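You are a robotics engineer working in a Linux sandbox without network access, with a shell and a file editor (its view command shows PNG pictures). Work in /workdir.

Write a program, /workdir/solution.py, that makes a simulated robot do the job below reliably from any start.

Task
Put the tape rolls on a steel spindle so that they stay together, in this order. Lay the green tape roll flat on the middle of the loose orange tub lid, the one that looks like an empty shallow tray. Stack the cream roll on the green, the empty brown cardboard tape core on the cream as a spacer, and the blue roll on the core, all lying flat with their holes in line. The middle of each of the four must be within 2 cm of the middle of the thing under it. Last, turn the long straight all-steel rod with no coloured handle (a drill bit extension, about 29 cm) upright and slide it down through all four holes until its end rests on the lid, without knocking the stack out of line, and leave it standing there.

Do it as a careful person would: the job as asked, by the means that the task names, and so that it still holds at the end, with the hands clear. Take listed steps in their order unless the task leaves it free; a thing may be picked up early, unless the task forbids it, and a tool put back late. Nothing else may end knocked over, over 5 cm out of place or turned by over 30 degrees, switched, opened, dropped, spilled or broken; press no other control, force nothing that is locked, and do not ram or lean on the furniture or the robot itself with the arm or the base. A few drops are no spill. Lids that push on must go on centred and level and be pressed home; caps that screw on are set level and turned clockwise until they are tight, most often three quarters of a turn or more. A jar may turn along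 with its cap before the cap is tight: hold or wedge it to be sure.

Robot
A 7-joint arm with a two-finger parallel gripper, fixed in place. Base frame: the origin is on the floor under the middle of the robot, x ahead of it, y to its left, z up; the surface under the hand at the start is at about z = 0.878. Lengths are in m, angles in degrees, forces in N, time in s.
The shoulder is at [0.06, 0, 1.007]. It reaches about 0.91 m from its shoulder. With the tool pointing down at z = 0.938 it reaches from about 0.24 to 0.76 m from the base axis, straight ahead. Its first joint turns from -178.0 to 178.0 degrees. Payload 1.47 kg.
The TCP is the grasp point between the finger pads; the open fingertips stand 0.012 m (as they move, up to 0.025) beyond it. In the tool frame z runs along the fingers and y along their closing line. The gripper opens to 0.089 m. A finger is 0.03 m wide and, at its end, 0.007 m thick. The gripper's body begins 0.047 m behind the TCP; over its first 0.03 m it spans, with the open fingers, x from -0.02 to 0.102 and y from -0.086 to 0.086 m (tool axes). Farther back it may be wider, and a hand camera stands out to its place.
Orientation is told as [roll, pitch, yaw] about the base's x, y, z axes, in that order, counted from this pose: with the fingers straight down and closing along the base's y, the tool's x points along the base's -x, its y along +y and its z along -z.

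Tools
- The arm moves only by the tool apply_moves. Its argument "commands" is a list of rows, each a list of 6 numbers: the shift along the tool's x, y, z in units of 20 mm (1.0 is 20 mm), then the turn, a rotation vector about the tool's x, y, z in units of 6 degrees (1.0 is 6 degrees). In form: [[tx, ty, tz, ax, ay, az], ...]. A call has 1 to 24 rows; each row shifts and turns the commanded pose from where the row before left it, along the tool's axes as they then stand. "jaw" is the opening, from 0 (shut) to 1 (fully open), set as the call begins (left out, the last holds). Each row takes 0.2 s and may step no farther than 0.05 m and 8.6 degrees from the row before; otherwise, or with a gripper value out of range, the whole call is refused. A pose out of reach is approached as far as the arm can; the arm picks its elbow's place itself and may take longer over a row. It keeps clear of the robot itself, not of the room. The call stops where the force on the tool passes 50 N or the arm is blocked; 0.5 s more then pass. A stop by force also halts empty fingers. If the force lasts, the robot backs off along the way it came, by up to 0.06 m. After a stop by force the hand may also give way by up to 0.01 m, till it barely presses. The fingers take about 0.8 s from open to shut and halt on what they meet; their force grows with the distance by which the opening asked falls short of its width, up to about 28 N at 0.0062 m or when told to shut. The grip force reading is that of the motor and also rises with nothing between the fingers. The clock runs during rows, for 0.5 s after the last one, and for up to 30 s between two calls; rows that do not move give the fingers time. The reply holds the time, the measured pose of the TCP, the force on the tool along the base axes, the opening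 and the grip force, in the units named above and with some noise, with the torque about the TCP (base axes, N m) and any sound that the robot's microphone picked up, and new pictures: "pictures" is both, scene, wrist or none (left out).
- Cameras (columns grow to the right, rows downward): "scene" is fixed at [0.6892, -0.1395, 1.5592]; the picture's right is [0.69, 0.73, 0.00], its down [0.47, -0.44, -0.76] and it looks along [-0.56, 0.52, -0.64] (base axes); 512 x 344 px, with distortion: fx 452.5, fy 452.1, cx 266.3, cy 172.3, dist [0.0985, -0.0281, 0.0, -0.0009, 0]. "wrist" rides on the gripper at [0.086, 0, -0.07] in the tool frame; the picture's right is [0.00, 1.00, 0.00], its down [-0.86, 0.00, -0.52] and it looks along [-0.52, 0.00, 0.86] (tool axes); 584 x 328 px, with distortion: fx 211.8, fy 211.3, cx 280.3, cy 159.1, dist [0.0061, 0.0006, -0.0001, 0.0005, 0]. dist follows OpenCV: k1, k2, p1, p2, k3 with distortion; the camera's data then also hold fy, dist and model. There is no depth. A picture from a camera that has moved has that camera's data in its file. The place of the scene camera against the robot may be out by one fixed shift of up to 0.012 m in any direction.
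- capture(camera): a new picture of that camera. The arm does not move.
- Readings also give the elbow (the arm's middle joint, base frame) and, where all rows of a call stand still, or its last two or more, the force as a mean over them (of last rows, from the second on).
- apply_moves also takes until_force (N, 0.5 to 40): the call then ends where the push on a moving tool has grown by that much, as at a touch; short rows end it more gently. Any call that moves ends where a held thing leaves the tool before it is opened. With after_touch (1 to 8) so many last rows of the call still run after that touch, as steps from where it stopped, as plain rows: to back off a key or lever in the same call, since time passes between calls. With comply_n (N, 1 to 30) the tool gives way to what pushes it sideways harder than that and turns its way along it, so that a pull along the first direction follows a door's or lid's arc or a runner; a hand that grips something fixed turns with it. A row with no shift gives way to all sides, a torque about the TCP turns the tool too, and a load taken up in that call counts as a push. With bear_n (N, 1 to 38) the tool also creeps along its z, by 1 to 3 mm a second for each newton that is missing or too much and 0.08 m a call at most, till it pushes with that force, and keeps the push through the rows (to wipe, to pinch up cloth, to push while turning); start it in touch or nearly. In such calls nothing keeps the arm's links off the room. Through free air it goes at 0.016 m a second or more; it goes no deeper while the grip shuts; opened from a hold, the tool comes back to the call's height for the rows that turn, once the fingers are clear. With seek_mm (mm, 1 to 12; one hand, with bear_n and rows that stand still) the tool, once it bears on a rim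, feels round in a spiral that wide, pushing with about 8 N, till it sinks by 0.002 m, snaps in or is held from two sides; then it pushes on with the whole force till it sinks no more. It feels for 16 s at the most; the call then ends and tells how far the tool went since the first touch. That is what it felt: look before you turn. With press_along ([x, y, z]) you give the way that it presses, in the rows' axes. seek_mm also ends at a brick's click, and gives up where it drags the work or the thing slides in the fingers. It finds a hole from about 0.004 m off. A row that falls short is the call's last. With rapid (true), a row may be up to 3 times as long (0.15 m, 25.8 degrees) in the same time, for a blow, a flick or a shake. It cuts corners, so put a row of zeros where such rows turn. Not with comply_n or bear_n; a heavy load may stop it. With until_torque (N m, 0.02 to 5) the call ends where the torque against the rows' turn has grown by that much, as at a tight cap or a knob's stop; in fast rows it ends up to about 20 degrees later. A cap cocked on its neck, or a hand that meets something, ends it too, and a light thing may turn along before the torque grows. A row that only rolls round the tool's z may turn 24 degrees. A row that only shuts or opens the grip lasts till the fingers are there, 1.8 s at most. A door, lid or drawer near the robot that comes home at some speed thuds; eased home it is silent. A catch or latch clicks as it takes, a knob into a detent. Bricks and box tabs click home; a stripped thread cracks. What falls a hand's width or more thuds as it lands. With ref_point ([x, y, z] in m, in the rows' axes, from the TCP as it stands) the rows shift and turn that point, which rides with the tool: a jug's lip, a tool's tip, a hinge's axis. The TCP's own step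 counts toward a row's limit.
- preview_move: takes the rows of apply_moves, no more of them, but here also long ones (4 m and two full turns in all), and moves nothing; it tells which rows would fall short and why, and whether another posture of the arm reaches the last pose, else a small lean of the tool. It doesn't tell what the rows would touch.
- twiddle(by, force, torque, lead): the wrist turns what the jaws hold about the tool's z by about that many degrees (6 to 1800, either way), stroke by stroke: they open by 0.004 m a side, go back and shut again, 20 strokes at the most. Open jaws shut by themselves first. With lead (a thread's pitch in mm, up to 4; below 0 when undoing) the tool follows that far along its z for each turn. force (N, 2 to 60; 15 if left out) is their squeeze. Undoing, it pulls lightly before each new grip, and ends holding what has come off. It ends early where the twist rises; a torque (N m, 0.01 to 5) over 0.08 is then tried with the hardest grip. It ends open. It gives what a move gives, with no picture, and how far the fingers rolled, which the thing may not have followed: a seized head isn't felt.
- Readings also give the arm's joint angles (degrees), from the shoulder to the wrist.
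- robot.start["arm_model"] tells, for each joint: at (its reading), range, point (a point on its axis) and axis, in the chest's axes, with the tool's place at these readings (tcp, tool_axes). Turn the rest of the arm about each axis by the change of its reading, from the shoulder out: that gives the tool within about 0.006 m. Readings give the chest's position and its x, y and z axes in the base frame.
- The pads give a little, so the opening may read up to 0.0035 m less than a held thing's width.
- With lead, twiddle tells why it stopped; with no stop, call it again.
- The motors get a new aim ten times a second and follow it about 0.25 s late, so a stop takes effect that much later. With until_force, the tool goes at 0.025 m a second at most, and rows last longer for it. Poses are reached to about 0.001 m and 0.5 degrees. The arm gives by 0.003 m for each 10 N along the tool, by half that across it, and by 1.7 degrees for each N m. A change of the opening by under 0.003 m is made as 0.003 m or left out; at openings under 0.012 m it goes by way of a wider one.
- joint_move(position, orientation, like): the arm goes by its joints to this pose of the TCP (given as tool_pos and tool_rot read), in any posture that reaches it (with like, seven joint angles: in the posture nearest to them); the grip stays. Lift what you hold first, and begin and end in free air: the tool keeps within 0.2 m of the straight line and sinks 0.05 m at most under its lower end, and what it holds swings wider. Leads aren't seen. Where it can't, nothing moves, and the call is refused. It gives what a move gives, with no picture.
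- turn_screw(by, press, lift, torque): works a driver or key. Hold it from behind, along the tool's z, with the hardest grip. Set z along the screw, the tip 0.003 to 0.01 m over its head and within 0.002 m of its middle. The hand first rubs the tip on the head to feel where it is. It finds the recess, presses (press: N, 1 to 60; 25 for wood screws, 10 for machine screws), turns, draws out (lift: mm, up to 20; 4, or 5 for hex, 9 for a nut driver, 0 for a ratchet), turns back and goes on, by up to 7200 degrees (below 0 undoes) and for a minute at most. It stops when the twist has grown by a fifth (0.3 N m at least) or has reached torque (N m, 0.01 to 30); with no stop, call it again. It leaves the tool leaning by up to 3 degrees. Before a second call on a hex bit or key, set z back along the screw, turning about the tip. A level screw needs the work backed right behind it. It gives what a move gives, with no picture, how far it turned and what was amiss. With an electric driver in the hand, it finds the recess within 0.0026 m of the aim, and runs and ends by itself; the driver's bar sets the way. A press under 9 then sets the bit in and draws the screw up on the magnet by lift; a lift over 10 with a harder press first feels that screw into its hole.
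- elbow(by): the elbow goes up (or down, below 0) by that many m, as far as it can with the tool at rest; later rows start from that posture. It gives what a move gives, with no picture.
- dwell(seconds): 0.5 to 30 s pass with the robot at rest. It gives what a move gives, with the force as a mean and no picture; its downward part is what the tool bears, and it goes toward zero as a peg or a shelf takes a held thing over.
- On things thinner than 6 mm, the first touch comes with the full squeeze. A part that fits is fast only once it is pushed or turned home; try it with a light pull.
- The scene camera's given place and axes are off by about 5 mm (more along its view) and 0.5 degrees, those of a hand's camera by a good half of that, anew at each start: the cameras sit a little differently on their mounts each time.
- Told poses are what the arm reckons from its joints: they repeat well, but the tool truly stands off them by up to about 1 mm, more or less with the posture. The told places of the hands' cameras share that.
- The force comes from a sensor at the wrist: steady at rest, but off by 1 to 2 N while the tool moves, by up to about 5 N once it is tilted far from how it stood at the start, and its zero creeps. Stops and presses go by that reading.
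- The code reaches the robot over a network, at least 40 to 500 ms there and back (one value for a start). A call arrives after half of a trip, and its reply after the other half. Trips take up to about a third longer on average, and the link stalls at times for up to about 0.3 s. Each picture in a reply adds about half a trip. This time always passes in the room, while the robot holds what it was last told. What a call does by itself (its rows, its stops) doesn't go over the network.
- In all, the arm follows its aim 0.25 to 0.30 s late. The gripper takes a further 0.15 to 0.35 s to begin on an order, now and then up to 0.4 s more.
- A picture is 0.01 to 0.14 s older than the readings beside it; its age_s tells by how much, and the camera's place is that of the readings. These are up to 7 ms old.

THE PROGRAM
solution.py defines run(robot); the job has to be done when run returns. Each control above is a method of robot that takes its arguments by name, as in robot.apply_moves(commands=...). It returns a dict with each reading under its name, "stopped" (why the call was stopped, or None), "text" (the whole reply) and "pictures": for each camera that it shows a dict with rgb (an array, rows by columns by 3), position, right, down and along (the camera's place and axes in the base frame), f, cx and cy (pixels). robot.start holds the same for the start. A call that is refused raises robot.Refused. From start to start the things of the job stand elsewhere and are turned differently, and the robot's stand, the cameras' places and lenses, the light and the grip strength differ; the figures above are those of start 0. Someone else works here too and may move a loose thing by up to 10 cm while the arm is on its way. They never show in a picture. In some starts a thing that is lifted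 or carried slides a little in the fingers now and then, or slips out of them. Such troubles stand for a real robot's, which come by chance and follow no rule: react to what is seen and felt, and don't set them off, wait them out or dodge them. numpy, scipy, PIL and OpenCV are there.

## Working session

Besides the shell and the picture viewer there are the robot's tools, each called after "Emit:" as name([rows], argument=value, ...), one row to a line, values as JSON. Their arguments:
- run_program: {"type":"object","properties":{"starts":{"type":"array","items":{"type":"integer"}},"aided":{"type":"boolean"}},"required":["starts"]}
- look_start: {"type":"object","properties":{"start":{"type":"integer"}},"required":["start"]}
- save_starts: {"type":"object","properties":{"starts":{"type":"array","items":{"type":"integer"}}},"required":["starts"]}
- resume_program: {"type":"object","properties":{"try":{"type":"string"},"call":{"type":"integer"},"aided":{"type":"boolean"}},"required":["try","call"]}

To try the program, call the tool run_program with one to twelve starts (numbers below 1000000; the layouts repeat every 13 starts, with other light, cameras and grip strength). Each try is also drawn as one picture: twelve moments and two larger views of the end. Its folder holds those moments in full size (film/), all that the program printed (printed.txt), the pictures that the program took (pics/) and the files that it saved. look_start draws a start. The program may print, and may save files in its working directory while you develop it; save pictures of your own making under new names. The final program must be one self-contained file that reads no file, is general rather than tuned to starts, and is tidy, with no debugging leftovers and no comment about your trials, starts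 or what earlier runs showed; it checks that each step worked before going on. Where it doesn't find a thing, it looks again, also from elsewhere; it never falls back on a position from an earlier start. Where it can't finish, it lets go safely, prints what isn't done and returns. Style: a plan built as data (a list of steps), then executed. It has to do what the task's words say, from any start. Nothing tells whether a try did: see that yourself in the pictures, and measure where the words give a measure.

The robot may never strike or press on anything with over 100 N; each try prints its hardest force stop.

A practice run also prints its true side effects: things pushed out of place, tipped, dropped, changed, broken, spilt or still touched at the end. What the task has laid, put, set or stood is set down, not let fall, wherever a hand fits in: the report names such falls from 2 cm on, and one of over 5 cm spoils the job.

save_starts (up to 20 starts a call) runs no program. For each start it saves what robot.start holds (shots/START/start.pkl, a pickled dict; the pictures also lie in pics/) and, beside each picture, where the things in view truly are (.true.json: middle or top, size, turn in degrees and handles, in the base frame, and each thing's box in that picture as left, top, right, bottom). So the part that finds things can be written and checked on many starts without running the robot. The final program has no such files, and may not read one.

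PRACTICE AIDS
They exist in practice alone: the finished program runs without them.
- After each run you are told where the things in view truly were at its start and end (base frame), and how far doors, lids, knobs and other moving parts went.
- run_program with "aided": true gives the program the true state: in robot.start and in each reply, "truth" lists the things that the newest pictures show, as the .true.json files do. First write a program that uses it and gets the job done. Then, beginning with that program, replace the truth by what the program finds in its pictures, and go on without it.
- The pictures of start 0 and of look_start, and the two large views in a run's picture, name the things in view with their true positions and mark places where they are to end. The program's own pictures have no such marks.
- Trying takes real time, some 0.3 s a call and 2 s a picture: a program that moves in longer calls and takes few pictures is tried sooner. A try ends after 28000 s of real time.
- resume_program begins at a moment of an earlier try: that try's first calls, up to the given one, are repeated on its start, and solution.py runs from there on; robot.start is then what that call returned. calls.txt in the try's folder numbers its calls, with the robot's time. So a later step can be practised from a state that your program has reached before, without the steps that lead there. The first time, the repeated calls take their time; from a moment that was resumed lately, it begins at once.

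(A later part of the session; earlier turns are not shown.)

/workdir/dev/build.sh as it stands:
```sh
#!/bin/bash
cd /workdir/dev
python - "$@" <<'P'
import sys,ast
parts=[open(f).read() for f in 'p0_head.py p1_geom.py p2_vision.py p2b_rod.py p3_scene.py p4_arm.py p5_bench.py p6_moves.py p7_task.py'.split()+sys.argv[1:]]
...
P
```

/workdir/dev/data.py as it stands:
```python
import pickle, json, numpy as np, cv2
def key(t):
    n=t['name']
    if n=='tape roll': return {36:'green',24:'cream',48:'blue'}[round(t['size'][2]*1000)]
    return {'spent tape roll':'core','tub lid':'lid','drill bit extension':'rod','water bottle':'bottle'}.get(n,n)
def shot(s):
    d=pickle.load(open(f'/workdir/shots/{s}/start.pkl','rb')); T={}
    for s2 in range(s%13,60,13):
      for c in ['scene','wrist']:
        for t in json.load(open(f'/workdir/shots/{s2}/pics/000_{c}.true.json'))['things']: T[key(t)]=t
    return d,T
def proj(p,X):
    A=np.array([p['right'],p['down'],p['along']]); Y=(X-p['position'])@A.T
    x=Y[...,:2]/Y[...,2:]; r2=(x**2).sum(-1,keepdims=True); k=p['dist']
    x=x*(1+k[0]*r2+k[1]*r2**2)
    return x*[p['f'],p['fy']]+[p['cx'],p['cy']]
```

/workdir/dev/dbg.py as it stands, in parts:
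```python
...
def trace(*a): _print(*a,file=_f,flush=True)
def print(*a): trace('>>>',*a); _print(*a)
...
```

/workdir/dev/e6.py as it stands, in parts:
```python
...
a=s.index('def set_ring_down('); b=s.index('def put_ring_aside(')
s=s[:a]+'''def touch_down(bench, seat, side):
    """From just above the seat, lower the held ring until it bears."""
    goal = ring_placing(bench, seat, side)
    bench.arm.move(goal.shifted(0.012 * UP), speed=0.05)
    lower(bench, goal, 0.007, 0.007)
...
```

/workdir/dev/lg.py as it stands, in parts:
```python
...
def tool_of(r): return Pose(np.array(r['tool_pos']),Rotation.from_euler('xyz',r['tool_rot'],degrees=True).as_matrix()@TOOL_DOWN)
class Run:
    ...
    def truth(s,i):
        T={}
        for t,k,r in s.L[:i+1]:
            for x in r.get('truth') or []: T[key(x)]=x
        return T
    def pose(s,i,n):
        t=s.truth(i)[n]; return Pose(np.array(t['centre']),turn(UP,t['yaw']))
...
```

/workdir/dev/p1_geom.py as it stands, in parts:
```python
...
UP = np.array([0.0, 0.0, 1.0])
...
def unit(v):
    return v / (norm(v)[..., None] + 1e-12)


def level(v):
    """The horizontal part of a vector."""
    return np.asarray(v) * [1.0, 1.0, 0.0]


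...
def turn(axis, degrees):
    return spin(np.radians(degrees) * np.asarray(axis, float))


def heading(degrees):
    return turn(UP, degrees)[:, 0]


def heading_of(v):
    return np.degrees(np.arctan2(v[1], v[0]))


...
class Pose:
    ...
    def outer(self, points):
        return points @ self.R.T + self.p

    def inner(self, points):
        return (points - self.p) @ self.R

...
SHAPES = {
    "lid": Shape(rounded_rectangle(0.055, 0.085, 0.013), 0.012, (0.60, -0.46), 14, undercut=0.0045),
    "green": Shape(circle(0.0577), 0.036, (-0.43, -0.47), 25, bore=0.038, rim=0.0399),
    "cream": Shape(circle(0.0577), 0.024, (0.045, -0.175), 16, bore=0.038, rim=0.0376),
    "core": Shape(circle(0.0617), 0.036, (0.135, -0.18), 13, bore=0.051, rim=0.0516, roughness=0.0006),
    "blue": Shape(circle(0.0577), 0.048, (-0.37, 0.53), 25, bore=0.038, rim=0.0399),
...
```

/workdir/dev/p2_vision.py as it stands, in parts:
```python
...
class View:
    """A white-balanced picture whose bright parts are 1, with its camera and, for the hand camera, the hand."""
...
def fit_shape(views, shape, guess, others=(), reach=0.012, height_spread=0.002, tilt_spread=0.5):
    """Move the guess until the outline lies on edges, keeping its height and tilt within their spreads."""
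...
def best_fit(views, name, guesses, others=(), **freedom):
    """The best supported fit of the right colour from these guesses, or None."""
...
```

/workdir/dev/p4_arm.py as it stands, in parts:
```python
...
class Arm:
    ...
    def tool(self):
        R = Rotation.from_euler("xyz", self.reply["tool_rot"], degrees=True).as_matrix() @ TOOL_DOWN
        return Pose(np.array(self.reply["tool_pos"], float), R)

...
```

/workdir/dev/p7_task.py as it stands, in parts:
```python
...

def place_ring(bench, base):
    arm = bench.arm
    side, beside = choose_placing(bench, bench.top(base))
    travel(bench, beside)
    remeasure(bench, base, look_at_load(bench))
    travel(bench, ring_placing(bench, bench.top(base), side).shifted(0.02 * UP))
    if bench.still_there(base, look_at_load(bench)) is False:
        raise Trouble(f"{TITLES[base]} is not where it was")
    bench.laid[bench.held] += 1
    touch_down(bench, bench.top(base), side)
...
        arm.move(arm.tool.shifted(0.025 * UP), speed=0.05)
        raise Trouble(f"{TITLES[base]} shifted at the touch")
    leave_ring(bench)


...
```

```bash
cd /workdir/runs; ls 021_start1001; sed -n '20,24p' 021_start1001/calls.txt | cut -c1-200; grep -c "take/grip" 020_start{60,66,68,71}/trace.txt; grep -h "measure True green" 020_start{66,68,71}/trace.txt | awk '$NF>2.5' | cut -c1-80
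```

```text
calls.txt
film
film.png
pics
printed.txt
solution.py
20 31.4 s apply_moves
21 32.2 s apply_moves
22 54.5 s apply_moves
23 55.4 s apply_moves
24 57.0 s apply_moves
020_start60/trace.txt:5
020_start66/trace.txt:6
020_start68/trace.txt:6
020_start71/trace.txt:6
     measure True green [0.2692 0.3229 0.9247] tilt 4.8
     measure True green [0.2692 0.3228 0.9248] tilt 4.8
     measure True green [0.2692 0.3228 0.9247] tilt 4.8
     measure True green [0.3061 0.3553 0.9246] tilt 4.8
     measure True green [0.3062 0.3555 0.9247] tilt 4.7
     measure True green [0.3063 0.3553 0.9246] tilt 4.8
     measure True green [0.3051 0.2859 0.9244] tilt 4.9
     measure True green [0.305  0.2859 0.9244] tilt 4.9
     measure True green [0.3048 0.2857 0.9244] tilt 4.8
```

```bash
cd /workdir/dev; ./build.sh dbg.py; ls ../runs/022_start271828/pics | tail -3; python - <<'E'
import cv2,glob
f=sorted(glob.glob('/workdir/runs/022_start271828/pics/*wrist.png'))[-1]
cv2.imwrite('/workdir/v/a.png',cv2.resize(cv2.imread(f)[:230,150:420],None,fx=2.5,fy=2.5,interpolation=cv2.INTER_CUBIC))
E
```

```text
1774 lines
197_wrist.png
209_wrist.json
209_wrist.png
```

View /workdir/v/a.png

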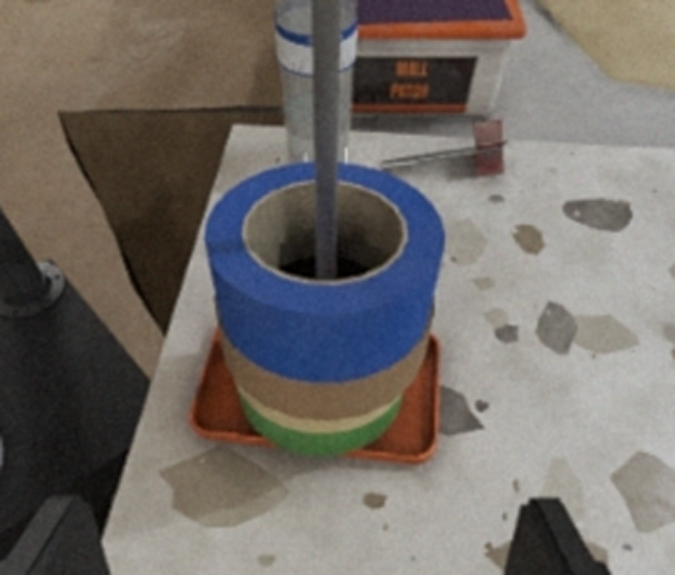

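Emit:
run_program(starts=[271828], aided=true)

```text
start 271828: the program ran to its end; ended at 253 s after 135 calls; force stops 0; side effects: none; picture: runs/023_start271828/film.png
truly, at the start (base frame, m): tape roll middle [0.396, 0.17, 0.916], turned 45.0 degrees; tub lid middle [0.304, 0.29, 0.903], turned 135.0 degrees; tape roll middle [0.162, 0.34, 0.909], turned -54.0 degrees; spent tape roll middle [0.49, 0.277, 0.916], turned 45.0 degrees; tape roll middle [0.559, 0.431, 0.922], turned 45.0 degrees; drill bit extension middle [0.38, 0.448, 0.904], turned 22.0 degrees; water bottle cap middle [0.104, 0.459, 1.095], turned 65.0 degrees; water bottle middle [0.104, 0.458, 0.992], turned 65.0 degrees; half sandpaper sheet middle [0.046, 0.64, 0.975], its own corners [[0.047, 0.533, 0.975], [0.149, 0.669, 0.975], [0.045, 0.747, 0.976], [-0.057, 0.611, 0.975]], 100% lying open; small mixing paddle middle [0.189, 0.542, 0.909], turned -39.0 degrees; patch compound tub middle [0.053, 0.647, 0.926], turned 49.0 degrees
truly, at the end (base frame, m): tape roll middle [0.306, 0.289, 0.927], turned 78.0 degrees; tub lid middle [0.304, 0.29, 0.903], turned 135.0 degrees; tape roll middle [0.308, 0.288, 0.957], turned -5.0 degrees; spent tape roll middle [0.311, 0.289, 0.987], turned 54.0 degrees; tape roll middle [0.31, 0.29, 1.029], turned 58.0 degrees; drill bit extension middle [0.311, 0.29, 1.046], turned -131.0 degrees; nail set middle [0.64, 0.336, 0.905], turned -17.0 degrees; spray bottle trigger middle [0.758, 0.131, 0.982], turned to -0.0 degrees (shut 0.0, open 24.0); sandpaper pack middle [0.642, -0.006, 0.882], turned 43.0 degrees; hose swivel middle [0.682, 0.399, 0.913], turned 25.0 degrees; spare cabinet panel middle [0.469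, 0.504, 0.888], turned 44.0 degrees; nut driver middle [0.658, 0.495, 0.908], turned 31.0 degrees; water bottle cap middle [0.104, 0.459, 1.095], turned 65.0 degrees
truly, parts that move: spray bottle trigger turns from 0 (shut) to 24 (open) degrees: -0 at the start, -0 to -0 on the way, -0 at the end
Done.
```

```bash
cd /workdir/dev; cat > t29.py <<'E'
from lg import *
import json
err=Run('023_start271828').err; white=Run('023_start271828').white
for f in sorted(glob.glob('/workdir/runs/022_start271828/pics/*wrist.png'))[11:40]:
    j=json.load(open(f[:-3]+'json')); j=j.get('camera_data',j); j['rgb']=cv2.imread(f)[...,::-1].copy()
    v=View(j,white,err)
    g=best_fit([v],'green',[Pose(np.array([0.307,0.289,z]),np.eye(3)) for z in (0.926,0.947)],height_spread=0.03,tilt_spread=20)
    l=fit_shape([v],SHAPES['lid'],Pose(np.array([0.305,0.29,0.9035]),turn(UP,134)),[('green',g.pose)] if g else [])
    print(f[-13:-10],'lid',np.round(l.pose.p*1000,1),'%.1f %.2f'%(heading_of(l.pose.R[:,0]),l.support), g and 'green on lid %s tilt %.1f towards %s'%(l.pose.inner(g.pose.p)*1000,g.pose.tilt,l.pose.R.T@g.pose.R[:,2]*57))
E
python t29.py 2>&1 | awk '$NF!="None" || $(NF-1)>0.75' | cut -c1-150
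```

```text
044 lid [305.2 289.1 902.6] 135.0 0.92 None
046 lid [305.1 289.4 902.7] 135.0 0.92 green on lid [-1.2  1.5 44.2] tilt 0.8 towards [ 0.2 -0.8 57. ]
050 lid [305.2 289.5 902.8] 135.0 0.84 green on lid [-1.6  1.2 23.5] tilt 0.8 towards [ 0.2 -0.7 57. ]
054 lid [305.5 289.7 902.9] 134.6 0.98 green on lid [-4.2 -1.  21.5] tilt 4.7 towards [ 4.6  0.  56.8]
056 lid [305.4 289.7 902.9] 134.6 0.95 green on lid [-4.2 -1.  21.5] tilt 4.8 towards [ 4.7 -0.1 56.8]
059 lid [305.2 289.5 902.9] 134.6 0.87 green on lid [-4.2 -1.  21.3] tilt 4.7 towards [ 4.6  0.1 56.8]
065 lid [306.7 288.9 903. ] 133.5 0.81 green on lid [-3.1  0.6 33.9] tilt 4.9 towards [ 4.7 -1.2 56.8]
069 lid [306.8 288.9 902.8] 133.4 0.88 None
071 lid [307.1 289.  902.7] 133.6 0.80 green on lid [-1.5  1.  43.4] tilt 1.5 towards [ 0.6 -1.4 57. ]
075 lid [307.1 289.  903. ] 133.5 0.77 green on lid [-2.1  0.2 23.3] tilt 1.0 towards [ 0.6 -0.8 57. ]
078 lid [307.4 288.9 902.8] 133.4 0.83 green on lid [-4.  -0.7 21.4] tilt 4.7 towards [ 4.7  0.2 56.8]
081 lid [307.3 288.8 902.9] 133.4 0.85 green on lid [-3.9 -0.7 21.3] tilt 4.7 towards [ 4.7  0.1 56.8]
083 lid [307.2 289.  902.8] 133.4 0.95 green on lid [-4.1 -0.7 21.6] tilt 4.6 towards [ 4.5  0.1 56.8]
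089 lid [309.4 288.5 902.9] 131.9 0.89 green on lid [-4.3  1.6 34.5] tilt 5.4 towards [ 5.2 -1.  56.8]
093 lid [308.9 288.1 902.6] 131.8 1.00 None
095 lid [309.3 288.4 902.6] 131.8 0.89 green on lid [-1.   1.3 43.2] tilt 1.6 towards [ 0.4 -1.5 57. ]
101 lid [309.5 288.2 902.8] 131.6 0.97 green on lid [-3.1 -1.4 21.3] tilt 4.8 towards [ 4.7 -0.1 56.8]
103 lid [309.6 288.  903.5] 131.5 0.93 None
106 lid [309.6 287.8 903.5] 131.5 0.96 None
112 lid [309.6 287.6 903.5] 131.4 0.96 None
115 lid [309.7 288.6 903.2] 131.5 0.71 green on lid [-3.1 -1.5 20.8] tilt 4.6 towards [ 4.6  0.2 56.8]
```

```bash
cd /workdir/dev; cat > t30.py <<'E'
from lg import *
import re
np.set_printoptions(precision=1)
rows=[]
for d in sorted(glob.glob('/workdir/runs/0[12]*')):
    if d.split('/')[-1][:3] in ('020','021','022'): continue
    try: r=Run(d.split('/')[-1])
    except Exception: continue
    tr=open(d+'/trace.txt').read().split('\n')
    idx=[i for i,(t,k,x) in enumerate(r.L) if t.endswith('lower') and 'place_ring' in t]
    if not idx: continue
    i=idx[0]; T=r.truth(i); tool=tool_of(r.L[i][2]); k=[j for j,l in enumerate(tr) if l.startswith('#%d '%i)][0]
    def last(p):
        l=[l for l in tr[:k] if l.startswith(p)][-1]; return l
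    try:
        l=last('     measure True lid'); lid=np.array(l[l.index('[')+1:l.index(']')].split(),float)
        l=last('     held green'); h=np.array(l[l.rindex('[')+1:l.rindex(']')].split(),float)/1000
    except Exception: continue
    B=np.array([unit(level(tool.R[:,0])),unit(level(tool.R@(h*[0,1,0])))])
    g,L=np.array(T['green']['centre']),np.array(T['lid']['centre']); T2=r.truth(i+4)
    rows.append(np.r_[B@(lid-L),B@(tool.outer(h)-g),B@(tool.outer(h)-lid),B@(g-L),B@(np.array(T2['green']['centre'])-g)*(T2['green']['tilt']<2),T2['green']['tilt']/1000,abs(B[1]@heading(T['lid']['yaw']))/1000]*1000)
R=np.array(rows); print(len(R),'cols (camera side, away from fingers): lid belief err | ring belief err | arrival | true offset | release drag | tilt | y along lid')
print(R.mean(0)); print(R.std(0)); print(R[R[:,10]>2])
E
python t30.py
```

```text
36 cols (camera side, away from fingers): lid belief err | ring belief err | arrival | true offset | release drag | tilt | y along lid
[ 0.5 -1.4 -0.4  0.5  0.1  0.1  1.  -1.7 -0.  -0.   1.   0.2]
[0.7 1.1 0.9 0.4 0.4 0.4 1.  1.2 0.2 0.3 2.  0.2]
[[ 0.1 -1.2 -0.1  0.2  0.2  0.5  0.5 -0.9  0.   0.   5.   0.3]
 [ 1.6 -1.   0.1  0.5 -0.1  1.   1.4 -0.4  0.  -0.   5.   0.3]
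 [ 0.8 -1.5  0.2 -0.   0.3 -0.3  0.9 -1.8  0.  -0.   5.   0.3]
 [ 1.3 -1.6 -1.2  0.5  0.6  0.3  3.1 -1.8  0.  -0.   5.   0.3]
 [ 0.5 -1.4 -0.9  1.2  0.9  0.4  2.3 -2.2  0.  -0.   5.   0.3]
 [ 1.2 -1.  -0.   0.8  0.1  0.2  1.3 -1.5  0.  -0.   5.   0.1]
 [ 1.2 -0.8 -0.3  0.9 -0.2  0.2  1.3 -1.5  0.  -0.   5.   0.1]]
```

```bash
cd /workdir/dev && ls -la && cat build.sh && md5sum final_v1.py ../solution.py && wc -l p*.py
```

```text
total 54908
drwxr-xr-x 3 agent agent     4096 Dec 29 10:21 .
drwxr-xr-x 8 agent agent     4096 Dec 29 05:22 ..
-rwxr-xr-x 1 agent agent      325 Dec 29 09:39 build.sh
-rw-r--r-- 1 agent agent      778 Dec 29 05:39 data.py
-rw-r--r-- 1 agent agent     4015 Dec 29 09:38 dbg.py
-rw-r--r-- 1 agent agent     2166 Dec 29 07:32 e1.py
-rw-r--r-- 1 agent agent     2801 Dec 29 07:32 e2.py
-rw-r--r-- 1 agent agent     6055 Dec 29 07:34 e3.py
-rw-r--r-- 1 agent agent      908 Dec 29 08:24 e4.py
-rw-r--r-- 1 agent agent     4059 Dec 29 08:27 e5.py
-rw-r--r-- 1 agent agent     2432 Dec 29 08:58 e6.py
-rw-r--r-- 1 agent agent      143 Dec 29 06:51 ed.py
-rw-r--r-- 1 agent agent     5663 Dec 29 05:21 exp1_body.py
-rw-r--r-- 1 agent agent     1098 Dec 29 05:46 exp2.py
-rw-r--r-- 1 agent agent    78151 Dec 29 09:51 final_v1.py
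-rw-r--r-- 1 agent agent     1900 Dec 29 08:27 inj.py
-rw-r--r-- 1 agent agent     2308 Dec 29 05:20 kin.py
-rw-r--r-- 1 agent agent     2590 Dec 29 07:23 lg.py
-rw-r--r-- 1 agent agent     1870 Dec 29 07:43 mkinj.py
-rw-r--r-- 1 agent agent      685 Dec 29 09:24 mkrod.py
drwxr-xr-x 2 agent agent     4096 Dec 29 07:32 old1
-rw-r--r-- 1 agent agent      711 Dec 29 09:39 p0_head.py
-rw-r--r-- 1 agent agent     8317 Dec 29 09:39 p1_geom.py
-rw-r--r-- 1 agent agent    12896 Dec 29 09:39 p2_vision.py
-rw-r--r-- 1 agent agent     6748 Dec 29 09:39 p2b_rod.py
-rw-r--r-- 1 agent agent     2999 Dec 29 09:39 p3_scene.py
-rw-r--r-- 1 agent agent     7431 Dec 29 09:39 p4_arm.py
-rw-r--r-- 1 agent agent     9205 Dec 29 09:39 p5_bench.py
-rw-r--r-- 1 agent agent     9542 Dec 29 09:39 p6_moves.py
-rw-r--r-- 1 agent agent    20286 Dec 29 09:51 p7_task.py
-rw-r--r-- 1 agent agent 55822411 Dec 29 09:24 rodviews.pkl
-rw-r--r-- 1 agent agent     1720 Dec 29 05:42 t1.py
-rw-r--r-- 1 agent agent      574 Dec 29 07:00 t10.py
-rw-r--r-- 1 agent agent      905 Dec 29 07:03 t11.py
-rw-r--r-- 1 agent agent     1641 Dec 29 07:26 t12.py
-rw-r--r-- 1 agent agent     1007 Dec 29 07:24 t13.py
-rw-r--r-- 1 agent agent      831 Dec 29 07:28 t14.py
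-rw-r--r-- 1 agent agent      967 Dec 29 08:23 t15.py
-rw-r--r-- 1 agent agent      123 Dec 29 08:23 t16.py
-rw-r--r-- 1 agent agent     1558 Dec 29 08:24 t17.py
-rw-r--r-- 1 agent agent      463 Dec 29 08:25 t18.py
-rw-r--r-- 1 agent agent      775 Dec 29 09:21 t19.py
-rw-r--r-- 1 agent agent     2194 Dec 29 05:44 t2.py
-rw-r--r-- 1 agent agent      400 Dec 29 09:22 t20.py
-rw-r--r-- 1 agent agent      535 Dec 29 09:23 t21.py
-rw-r--r-- 1 agent agent     1166 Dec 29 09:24 t22.py
-rw-r--r-- 1 agent agent      647 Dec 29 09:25 t23.py
-rw-r--r-- 1 agent agent     1039 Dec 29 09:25 t24.py
-rw-r--r-- 1 agent agent     1088 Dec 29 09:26 t25.py
-rw-r--r-- 1 agent agent      439 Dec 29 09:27 t26.py
-rw-r--r-- 1 agent agent     1154 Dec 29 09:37 t27.py
-rw-r--r-- 1 agent agent      900 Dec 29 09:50 t28.py
-rw-r--r-- 1 agent agent      773 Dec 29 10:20 t29.py
-rw-r--r-- 1 agent agent     2329 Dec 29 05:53 t3.py
-rw-r--r-- 1 agent agent     1435 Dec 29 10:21 t30.py
-rw-r--r-- 1 agent agent      791 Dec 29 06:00 t4.py
-rw-r--r-- 1 agent agent     1022 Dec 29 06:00 t5.py
-rw-r--r-- 1 agent agent      524 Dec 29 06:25 t6.py
-rw-r--r-- 1 agent agent     1233 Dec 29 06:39 t7.py
-rw-r--r-- 1 agent agent      767 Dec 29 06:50 t8.py
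-rw-r--r-- 1 agent agent      699 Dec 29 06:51 t9.py
-rw-r--r-- 1 agent agent     1618 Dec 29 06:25 x1.py
-rw-r--r-- 1 agent agent      892 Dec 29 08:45 x2.py
#!/bin/bash
cd /workdir/dev
python - "$@" <<'P'
import sys,ast
parts=[open(f).read() for f in 'p0_head.py p1_geom.py p2_vision.py p2b_rod.py p3_scene.py p4_arm.py p5_bench.py p6_moves.py p7_task.py'.split()+sys.argv[1:]]
s='\n\n'.join(parts); ast.parse(s); open('../solution.py','w').write(s); print(s.count('\n'),'lines')
P
009083d6d0e04a56a8506c86559f7e20  final_v1.py
73c9edb2634a95f234a6b60242d8f827  ../solution.py
   16 p0_head.py
  236 p1_geom.py
  255 p2_vision.py
  120 p2b_rod.py
   63 p3_scene.py
  154 p4_arm.py
  167 p5_bench.py
  200 p6_moves.py
  476 p7_task.py
 1687 total
```

```bash
cd /workdir/dev && cat p7_task.py
```

```text
# ---------------------------------------------------------------- taking and leaving things

TABLE_DOUBT = 0.016           # how far the table's height may be from what pictures alone tell


def grip_width(name):
    """How far apart the flat pads stand on the rod or on a ring's wall."""
    return 2 * ROD_RADIUS if name == "rod" else SHAPES[name].wall


def loose_opening(name):
    return grip_width(name) + (0.026 if name == "rod" else 0.019)


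def holding(bench):
    """Whether the fingers stand as far apart as the held thing is thick."""
    return abs(bench.arm.opening - grip_width(bench.held)) < 0.0055


def feel_for_table(bench, pose):
    """Go down from the pose until the fingertips touch the table, and tell how high it is."""
    arm = bench.arm
    tips = fingertip(arm.opening)
    touched = arm.move(Pose(at_height(pose.p, bench.table - TABLE_DOUBT + tips), pose.R), speed=0.008, touch=TOUCH)
    return arm.tool.p[2] - tips - 0.001 if touched else None


def blocked(bench):
    """Note that a finger came down on something, so that the next try takes another way."""
    arm = bench.arm
    tips = arm.tool.outer(box_points(finger_boxes(arm.opening)[[0, 4]]))
    bench.clutter = np.vstack([bench.clutter, tips])
    return Trouble("a finger came down on something")


def take(bench, name, grasp):
    """With the open fingers over a thing, go down to the grasp, close them on it and lift it a little."""
    arm = bench.arm
    if bench.unsure_way is not None and (grasp.p[2] - fingertip(0) < bench.table + 0.012):
        if arm.move(grasp.shifted(0.012 * UP), speed=0.025, touch=TOUCH):
            raise blocked(bench)
        height = feel_for_table(bench, grasp)
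        if height is None or height > bench.table + TABLE_DOUBT:
            raise blocked(bench)
        grasp = grasp.shifted((height - bench.table) * UP)
        bench.felt_table(height)
        arm.move(grasp)
    elif arm.move(grasp, speed=0.02, touch=TOUCH) and norm(arm.tool.p - grasp.p) > 0.003:
        raise blocked(bench)
    arm.grip(0.0)
    bench.held, bench.in_hand = name, grasp.inverse() @ bench.poses[name]
    if not holding(bench):
        bench.held = None
        raise Trouble(f"the fingers did not close on {TITLES[name]}")
    arm.move(arm.tool.shifted(0.015 * UP), speed=0.05)


def check_held(bench):
    if not holding(bench):
        raise Trouble(f"{TITLES[bench.held]} has left the fingers")


def look_at_load(bench):
    check_held(bench)
    view = bench.look()
    if bench.held in RINGS:
        bench.measure_held_ring(view)
    else:
        bench.in_hand = fit_held_rod(view, bench.in_hand)
    return view


def lower(bench, goal, early, late):
    """Lower the held thing until it bears on something, which must be between early over the goal and late under it."""
    arm, near = bench.arm, goal.shifted(0.007 * UP)
    touched = arm.tool.p[2] > near.p[2] + 0.008 and arm.move(near, speed=0.025, touch=TOUCH)
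    touched = touched or arm.move(goal.shifted(-late * UP), speed=0.005, touch=TOUCH)
    if not touched or arm.tool.p[2] > goal.p[2] + early:
        arm.move(arm.tool.shifted(0.02 * UP), speed=0.05)
        raise Trouble(f"{TITLES[bench.held]} did not come to rest at the right height")


def release(bench, distance):
    """Open the fingers and draw them back off the thing."""
    arm, name = bench.arm, bench.held
    bench.poses[name], bench.held = arm.tool @ bench.in_hand, None
    arm.grip(loose_opening(name))
    arm.move(backed(arm.tool, distance), speed=0.08)


# ---------------------------------------------------------------- the rings

LAYINGS = 3                   # from this laying of a ring on, small doubts about how it sits are let pass


def wall_grasps(name):
    """Ways to pinch a ring's wall from above, as tool poses in the ring's frame."""
    shape = SHAPES[name]
    z = shape.height / 2 - min(shape.height - 0.005, 0.032) + fingertip(shape.wall)
    return [Pose(shape.pinch * heading(side) + z * UP, facing(side + quarter))
            for side in range(0, 360, 15) for quarter in (90, -90)]


def pick_ring(bench, name):
    arm, opening = bench.arm, loose_opening(name)
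    relief, ring = bench.relief(bench.table - 0.1, but=name), bench.poses[name]
    options = [(awkwardness(bench, pose) - space, pose) for pose in (ring @ grasp for grasp in wall_grasps(name))
               if (space := room(relief, pose, opening))]
    grasp = easiest(bench, options, lambda pose: [pose, backed(pose, 0.08)])
    if grasp is None:
        raise Trouble(f"there is no room to take {TITLES[name]}")
    on_ring = ring.inverse() @ grasp
    travel(bench, backed(grasp, 0.08), opening)
    remeasure(bench, name, bench.look())
    arm.move(backed(bench.poses[name] @ on_ring, 0.04), speed=0.08)
    remeasure(bench, name, bench.look())
    grasp = bench.poses[name] @ on_ring
    arm.move(backed(grasp, 0.04))
    take(bench, name, grasp)
    look_at_load(bench)


def ring_placing(bench, seat, camera_side):
    """The tool pose that holds the ring level with the middle of its underside at the seat."""
    R = facing(camera_side)
    axis = R @ bench.in_hand.R[:, 2]
    if angle_between(axis, UP) > 2.0:
        R = swing(axis, UP) @ R
    return Pose(seat + SHAPES[bench.held].height / 2 * UP - R @ bench.in_hand.p, R)


def choose_placing(bench, seat):
    """The camera's side for setting the held ring down, and a pose beside the seat from which the camera sees it."""
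    relief, points = bench.relief(bench.table - 0.1), moving_points(bench, bench.arm.opening)

    def beside(pose):
        return lifted(pose.shifted(0.125 * unit(level(pose.R @ bench.in_hand.p)) + 0.025 * UP), points, relief)

    # A ring that did not settle on this seat is given a small turn, as it may not be quite round.
    again, options = norm(bench.poses[bench.held].p - seat) < 0.05, []
    for change in np.arange(-180, 180, 11.25):
        pose = ring_placing(bench, seat, side := heading_of(bench.arm.tool.R[:, 0]) + change)
        if space := room(relief, pose, loose_opening(bench.held)):
            aside = beside(pose)
            options.append((awkwardness(bench, pose) - space + 0.2 * (aside.p[2] - pose.p[2])
                            + 0.02 * norm(aside.p - bench.arm.tool.p) - 0.02 * (again and abs(change) == 22.5), side))
    side = easiest(bench, options, lambda side: [(pose := ring_placing(bench, seat, side)), beside(pose)])
    if side is None:
        raise Trouble(f"there is no room to set {TITLES[bench.held]} down")
    return side, beside(ring_placing(bench, seat, side))


def touch_down(bench, seat, side):
    """From just above the seat, lower the held ring until it bears."""
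    goal = ring_placing(bench, seat, side)
    bench.arm.move(goal.shifted(0.012 * UP), speed=0.05)
    lower(bench, goal, 0.007, 0.007)


def leave_ring(bench):
    """Let go of the ring and see where it and the things under it lie."""
    name = bench.held
    release(bench, 0.08)
    view = bench.look()
    remeasure(bench, name, view)
    bench.measure_covered(view)


def place_ring(bench, base):
    arm = bench.arm
    side, beside = choose_placing(bench, bench.top(base))
    travel(bench, beside)
    remeasure(bench, base, look_at_load(bench))
    travel(bench, ring_placing(bench, bench.top(base), side).shifted(0.02 * UP))
    if bench.still_there(base, look_at_load(bench)) is False:
        raise Trouble(f"{TITLES[base]} is not where it was")
    bench.laid[bench.held] += 1
    touch_down(bench, bench.top(base), side)
    if bench.laid[bench.held] < LAYINGS and bench.seen_elsewhere(base, bench.look()):
        arm.move(arm.tool.shifted(0.025 * UP), speed=0.05)
        raise Trouble(f"{TITLES[base]} shifted at the touch")
    leave_ring(bench)


def put_ring_aside(bench):
    """Set the held ring down on the freest of the places near where the rings first lay."""
    relief, points = bench.relief(bench.table - 0.1), body_points(bench.held)
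    seats = [at_height(bench.homes[name].p, bench.table) for name in RINGS]
    seat = max(seats, key=lambda seat: relief.clearance(seat + points + SHAPES[bench.held].height / 2 * UP, 0.03)
               - 0.01 * norm(seat - bench.homes[bench.held].p))
    side, _ = choose_placing(bench, seat)
    travel(bench, ring_placing(bench, seat, side).shifted(0.02 * UP))
    look_at_load(bench)
    touch_down(bench, seat, side)
    leave_ring(bench)


def stack_ring(bench, name, base):
    """Lay a ring on the middle of its base, first putting aside any other ring that lies on either."""
    for thing in (name, base):
        if thing in bench.lost:
            search(bench, thing)
    while in_the_way := bench.lying_on(name) or [ring for ring in bench.lying_on(base) if ring != name]:
        if bench.held:
            put_aside(bench)
        pick_ring(bench, in_the_way[0])
        put_aside(bench)
    if bench.held != name:
        if bench.held:
            put_aside(bench)
        pick_ring(bench, name)
    place_ring(bench, base)


def rests_on(bench, name, base):
    """Whether a ring lies flat on the middle of its base; the limits are tighter while it can still be laid again."""
    if not surveyed(bench) or {name, base} & {bench.held, *bench.lost}:
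        return False
    pose, pinned = bench.poses[name], bench.rod_in or bool(bench.lying_on(name))
    gap = pose.p - SHAPES[name].height / 2 * UP - bench.top(base)
    tilt = angle_between(pose.R[:, 2], bench.poses[base].R[:, 2])
    return (norm(level(gap)) < (0.015 if pinned else 0.009) and abs(gap[2]) < 0.009
            and tilt < (8 if pinned or bench.laid[name] >= LAYINGS else 3.5))


# ---------------------------------------------------------------- the rod

def confirm_rod(bench, guess):
    """Look closely at a bar, from either side, for the rod's socket. Give the rod's pose, or None."""
    bearing = bench.arm.model.bearing(guess.p)
    across = wrap(heading_of(guess.R[:, 1]) - bearing + 90) % 180 - 90
    for twist in [twist for twist in (across, across - 180 * np.sign(across)) if abs(twist) < 160]:
        with suppress(OutOfReach):
            view = go_and_look(bench, bench.viewpoint(guess.p, bearing + twist, 20, 0.27))
            rod, score = fit_rod(view, guess, bench.rings())
            if score > 0.8:
                return rod
    return None


def find_rod(bench):
    """Pick out bars of the rod's length from high up, until one proves to be the rod."""
    for view in tour(bench):
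        bench.notice_changes(view)
        for guess in propose_rod([view], at_height(bench.middle, bench.table + 0.0065), 0.4, bench.rings(), count=2):
            if rod := confirm_rod(bench, guess):
                bench.poses["rod"] = rod
                bench.homes.setdefault("rod", rod)
                bench.lost.discard("rod")
                bench.forget_clutter("rod", rod)
                return
    raise Trouble("the rod is not found")


def rod_grasp(bench, rod, along, camera_way=-1):
    """The tool pose that pinches the lying rod that far from its middle, with the camera to the thin end or not."""
    point = at_height(rod.p + along * rod.R[:, 0], bench.table + 0.0012 + fingertip(grip_width("rod")))
    return Pose(point, facing(heading_of(camera_way * rod.R[:, 0])))


def choose_rod_grasp(bench, rod, places):
    """The roomiest of the (along, camera_way) places on the rod that the arm reaches, or None."""
    relief = bench.relief(bench.table - 0.1, but="rod")
    options = [(awkwardness(bench, pose) - space + 0.001 * rank, place) for rank, place in enumerate(places)
               if (space := room(relief, pose := rod_grasp(bench, rod, *place), loose_opening("rod")))]
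    return easiest(bench, options, lambda place: [(pose := rod_grasp(bench, rod, *place)), backed(pose, 0.1)])


def remeasure_rod(bench, view):
    """Measure the rod across its length from over the grasp; it must still be about where the hand was sent."""
    before = bench.poses["rod"]
    bench.notice_changes(view)
    rod, score = fit_rod(view, before, bench.rings())
    if score < 0.6 or abs((rod.p - before.p) @ rod.R[:, 0]) > 0.025 or rod.R[:, 0] @ before.R[:, 0] < 0.99:
        bench.lost.add("rod")
        raise Trouble("the rod is not where it was")
    bench.poses["rod"] = rod.shifted((before.p - rod.p) @ rod.R[:, 0] * rod.R[:, 0])


def pick_rod(bench, place):
    arm = bench.arm
    travel(bench, backed(rod_grasp(bench, bench.poses["rod"], *place), 0.1), loose_opening("rod"))
    remeasure_rod(bench, bench.look())
    arm.move(backed(rod_grasp(bench, bench.poses["rod"], *place), 0.05), speed=0.08)
    remeasure_rod(bench, bench.look())
    rod = bench.poses["rod"]
    grasp = rod_grasp(bench, rod, *place)
    arm.move(backed(grasp, 0.05))
    if arm.move(backed(grasp, 0.012), speed=0.025, touch=TOUCH):
        raise blocked(bench)
    height = feel_for_table(bench, grasp)
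    if height is None or height > bench.table + 0.005:
        raise blocked(bench)
    bench.poses["rod"] = rod.shifted((height - bench.table) * UP)
    grasp = grasp.shifted((height - bench.table) * UP)
    arm.move(grasp)
    take(bench, "rod", grasp)
    check_held(bench)


FOR_STANDING = [(along, -1) for along in (-0.038, -0.046, -0.055, -0.065, -0.075, -0.085)]
FOR_SHIFTING = [(along, way) for along in (0, 0.025, -0.025, 0.05, -0.05, 0.08, -0.08) for way in (-1, 1)]


def put_rod_aside(bench):
    """Lay the held rod down near where it first lay, where there is room to take it by its thin end."""
    home, relief, points = bench.homes["rod"], bench.relief(bench.table - 0.1), body_points("rod")
    options = []
    for yaw in range(-45, 46, 15):
        for shift in [distance * heading(side) for distance in (0, 0.03, 0.06, 0.09) for side in range(0, 360, 45)]:
            rod = Pose(home.p + shift, turn(UP, yaw) @ home.R)
            free = relief.clearance(rod.outer(points), 0.018)
            space = free >= 0.009 and min(room(relief, pose, loose_opening("rod")) for pose in (
                rod_grasp(bench, rod, *FOR_STANDING[0]), rod @ bench.in_hand.inverse()))
            if space:
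                reach = awkwardness(bench, rod_grasp(bench, rod, *FOR_STANDING[0]))
                options.append((0.2 * norm(shift) + 1e-4 * abs(yaw) + reach - space - free, rod))
    rod = easiest(bench, options, lambda rod: [rod_grasp(bench, rod, *FOR_STANDING[0]), rod @ bench.in_hand.inverse()])
    if rod is None:
        raise Trouble("there is no room to lay the rod down")
    goal = rod @ bench.in_hand.inverse()
    travel(bench, goal.shifted(0.025 * UP))
    lower(bench, goal, 0.015, 0.012)
    release(bench, 0.08)


def put_aside(bench):
    (put_rod_aside if bench.held == "rod" else put_ring_aside)(bench)


def rod_standing(bench, foot, camera_side):
    """The tool pose that holds the rod upright with its socket's end at the foot."""
    R = facing(camera_side, 90)
    R = swing(R @ bench.in_hand.R[:, 0], -UP) @ R
    return Pose(foot + ROD_LENGTH / 2 * UP - R @ bench.in_hand.p, R)


def stand_rod(bench, top):
    """Take the rod, turn it upright beside the stack, and slide it down through the holes onto the lid."""
    arm, model = bench.arm, bench.arm.model
    while bench.held != "rod":
        if "rod" in bench.lost or "rod" not in bench.poses:
            find_rod(bench)
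        if place := choose_rod_grasp(bench, bench.poses["rod"], FOR_STANDING):
            pick_rod(bench, place)
        elif place := choose_rod_grasp(bench, bench.poses["rod"], FOR_SHIFTING):
            pick_rod(bench, place)
            put_rod_aside(bench)
        else:
            raise Trouble("there is no room to take the rod")

    def foot():
        return at_height(bench.poses[top].p, bench.table + 0.003)

    def beside(pose):
        return lifted(backed(pose, 0.15).shifted(0.025 * UP), points, relief)

    relief, points = bench.relief(bench.table - 0.1), moving_points(bench, arm.opening)
    rise = bench.top(top)[2] - foot()[2] + 0.035
    options = []
    for twist in [*range(-120, -59, 15), *range(60, 121, 15)]:
        pose = rod_standing(bench, foot(), side := model.bearing(foot()) + twist)
        space = relief.clearance(backed(pose, 0.15).outer(BODY_POINTS), 0.06)
        round_the_back = abs(model.bearing(backed(pose, 0.3).p))
        options.append((8e-4 * abs(abs(twist) - 90) + 3e-4 * round_the_back - space, side))
    side = easiest(bench, options, lambda side: [(pose := rod_standing(bench, foot(), side)), beside(pose),
                                                 pose.shifted(rise * UP)])
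    if side is None:
        raise Trouble("there is no room to stand the rod")
    goal = rod_standing(bench, foot(), side)
    if arm.tool.R[2, 2] < -0.9:
        travel(bench, lifted(Pose(beside(goal).p, facing(side)), points, relief))
    travel(bench, beside(goal))
    remeasure(bench, top, look_at_load(bench))
    goal = rod_standing(bench, foot(), side)
    travel(bench, goal.shifted(rise * UP))
    check_held(bench)
    try:
        lower(bench, goal, 0.035, 0.012)
    except Trouble:
        if holding(bench):
            put_rod_aside(bench)
        raise
    check_held(bench)
    release(bench, 0.14)
    check_rod(bench, top)


def check_rod(bench, top):
    """Look at the stack for the rod rising out of it."""
    view = inspect_stack(bench)
    bench.rod_in = top not in bench.lost and rod_crosses(view, top, bench.poses[top])
    if not bench.rod_in:
        bench.lost.add("rod")
        raise Trouble("the rod is not seen in the holes")


def rod_stands(bench, top):
    return bench.rod_in and top not in bench.lost


# ---------------------------------------------------------------- the plan

@dataclass
class Step:
    what: str
    do: callable
    done: callable
    things: tuple = ()


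PLAN = [
    Step("survey the bench", survey, surveyed),
    Step("lay the green roll on the lid", stack_ring, rests_on, ("green", "lid")),
    Step("stack the cream roll on the green", stack_ring, rests_on, ("cream", "green")),
    Step("stack the core on the cream roll", stack_ring, rests_on, ("core", "cream")),
    Step("stack the blue roll on the core", stack_ring, rests_on, ("blue", "core")),
    Step("stand the rod in the holes", stand_rod, rod_stands, ("blue",)),
]
TRIES = 7


def undone(bench):
    return [step for step in PLAN if not step.done(bench, *step.things)]


def recover(bench):
    """After trouble: get the empty hand clear and, if a thing has fallen, see where everything lies now."""
    arm, top = bench.arm, RINGS[-1]
    if not surveyed(bench) or (bench.held and holding(bench)):
        return
    fallen, bench.held = bench.held, None
    if fallen:
        bench.lost.add(fallen)
        arm.call("dwell", seconds=2.0)
    in_holes = fallen == "rod" and norm(level(arm.tool.p - bench.poses[top].p)) < 0.05
    if in_holes or arm.tool.p[2] < bench.table + 0.06:
        arm.grip(max(arm.opening, 0.036))
        arm.move(backed(arm.tool, 0.14 if in_holes else 0.06), speed=0.08)
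    if in_holes:
        bench.poses["rod"] = Pose(at_height(bench.poses[top].p, bench.table + ROD_LENGTH / 2), turn([0, 1, 0], 90))
        check_rod(bench, top)
    elif fallen:
        if fallen in RINGS:
            search(bench, fallen)
        if bench.lying_on("lid"):
            inspect_stack(bench)


def give_up(bench):
    """Put down whatever is held, at a free place or else straight down, and draw the hand back."""
    if bench.held and holding(bench):
        with suppress(Trouble):
            put_aside(bench)
    if bench.held and holding(bench):
        with suppress(Trouble):
            bench.arm.move(Pose(at_height(bench.arm.tool.p, bench.table), bench.arm.tool.R), speed=0.02, touch=TOUCH)
            release(bench, 0.08)


def run(robot):
    bench, tries = Bench(Arm(robot)), Counter()
    while (steps := undone(bench)) and tries[steps[0].what] < TRIES and not bench.rod_in:
        step = steps[0]
        tries[step.what] += 1
        try:
            step.do(bench, *step.things)
        except Trouble as trouble:
            print(f"{step.what}: {trouble}")
            try:
                recover(bench)
            except Trouble as more:
                print(f"{step.what}: {more}")
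    give_up(bench)
    left = [step.what for step in undone(bench)]
    print("Not done: " + "; ".join(left) if left else "Done.")
```

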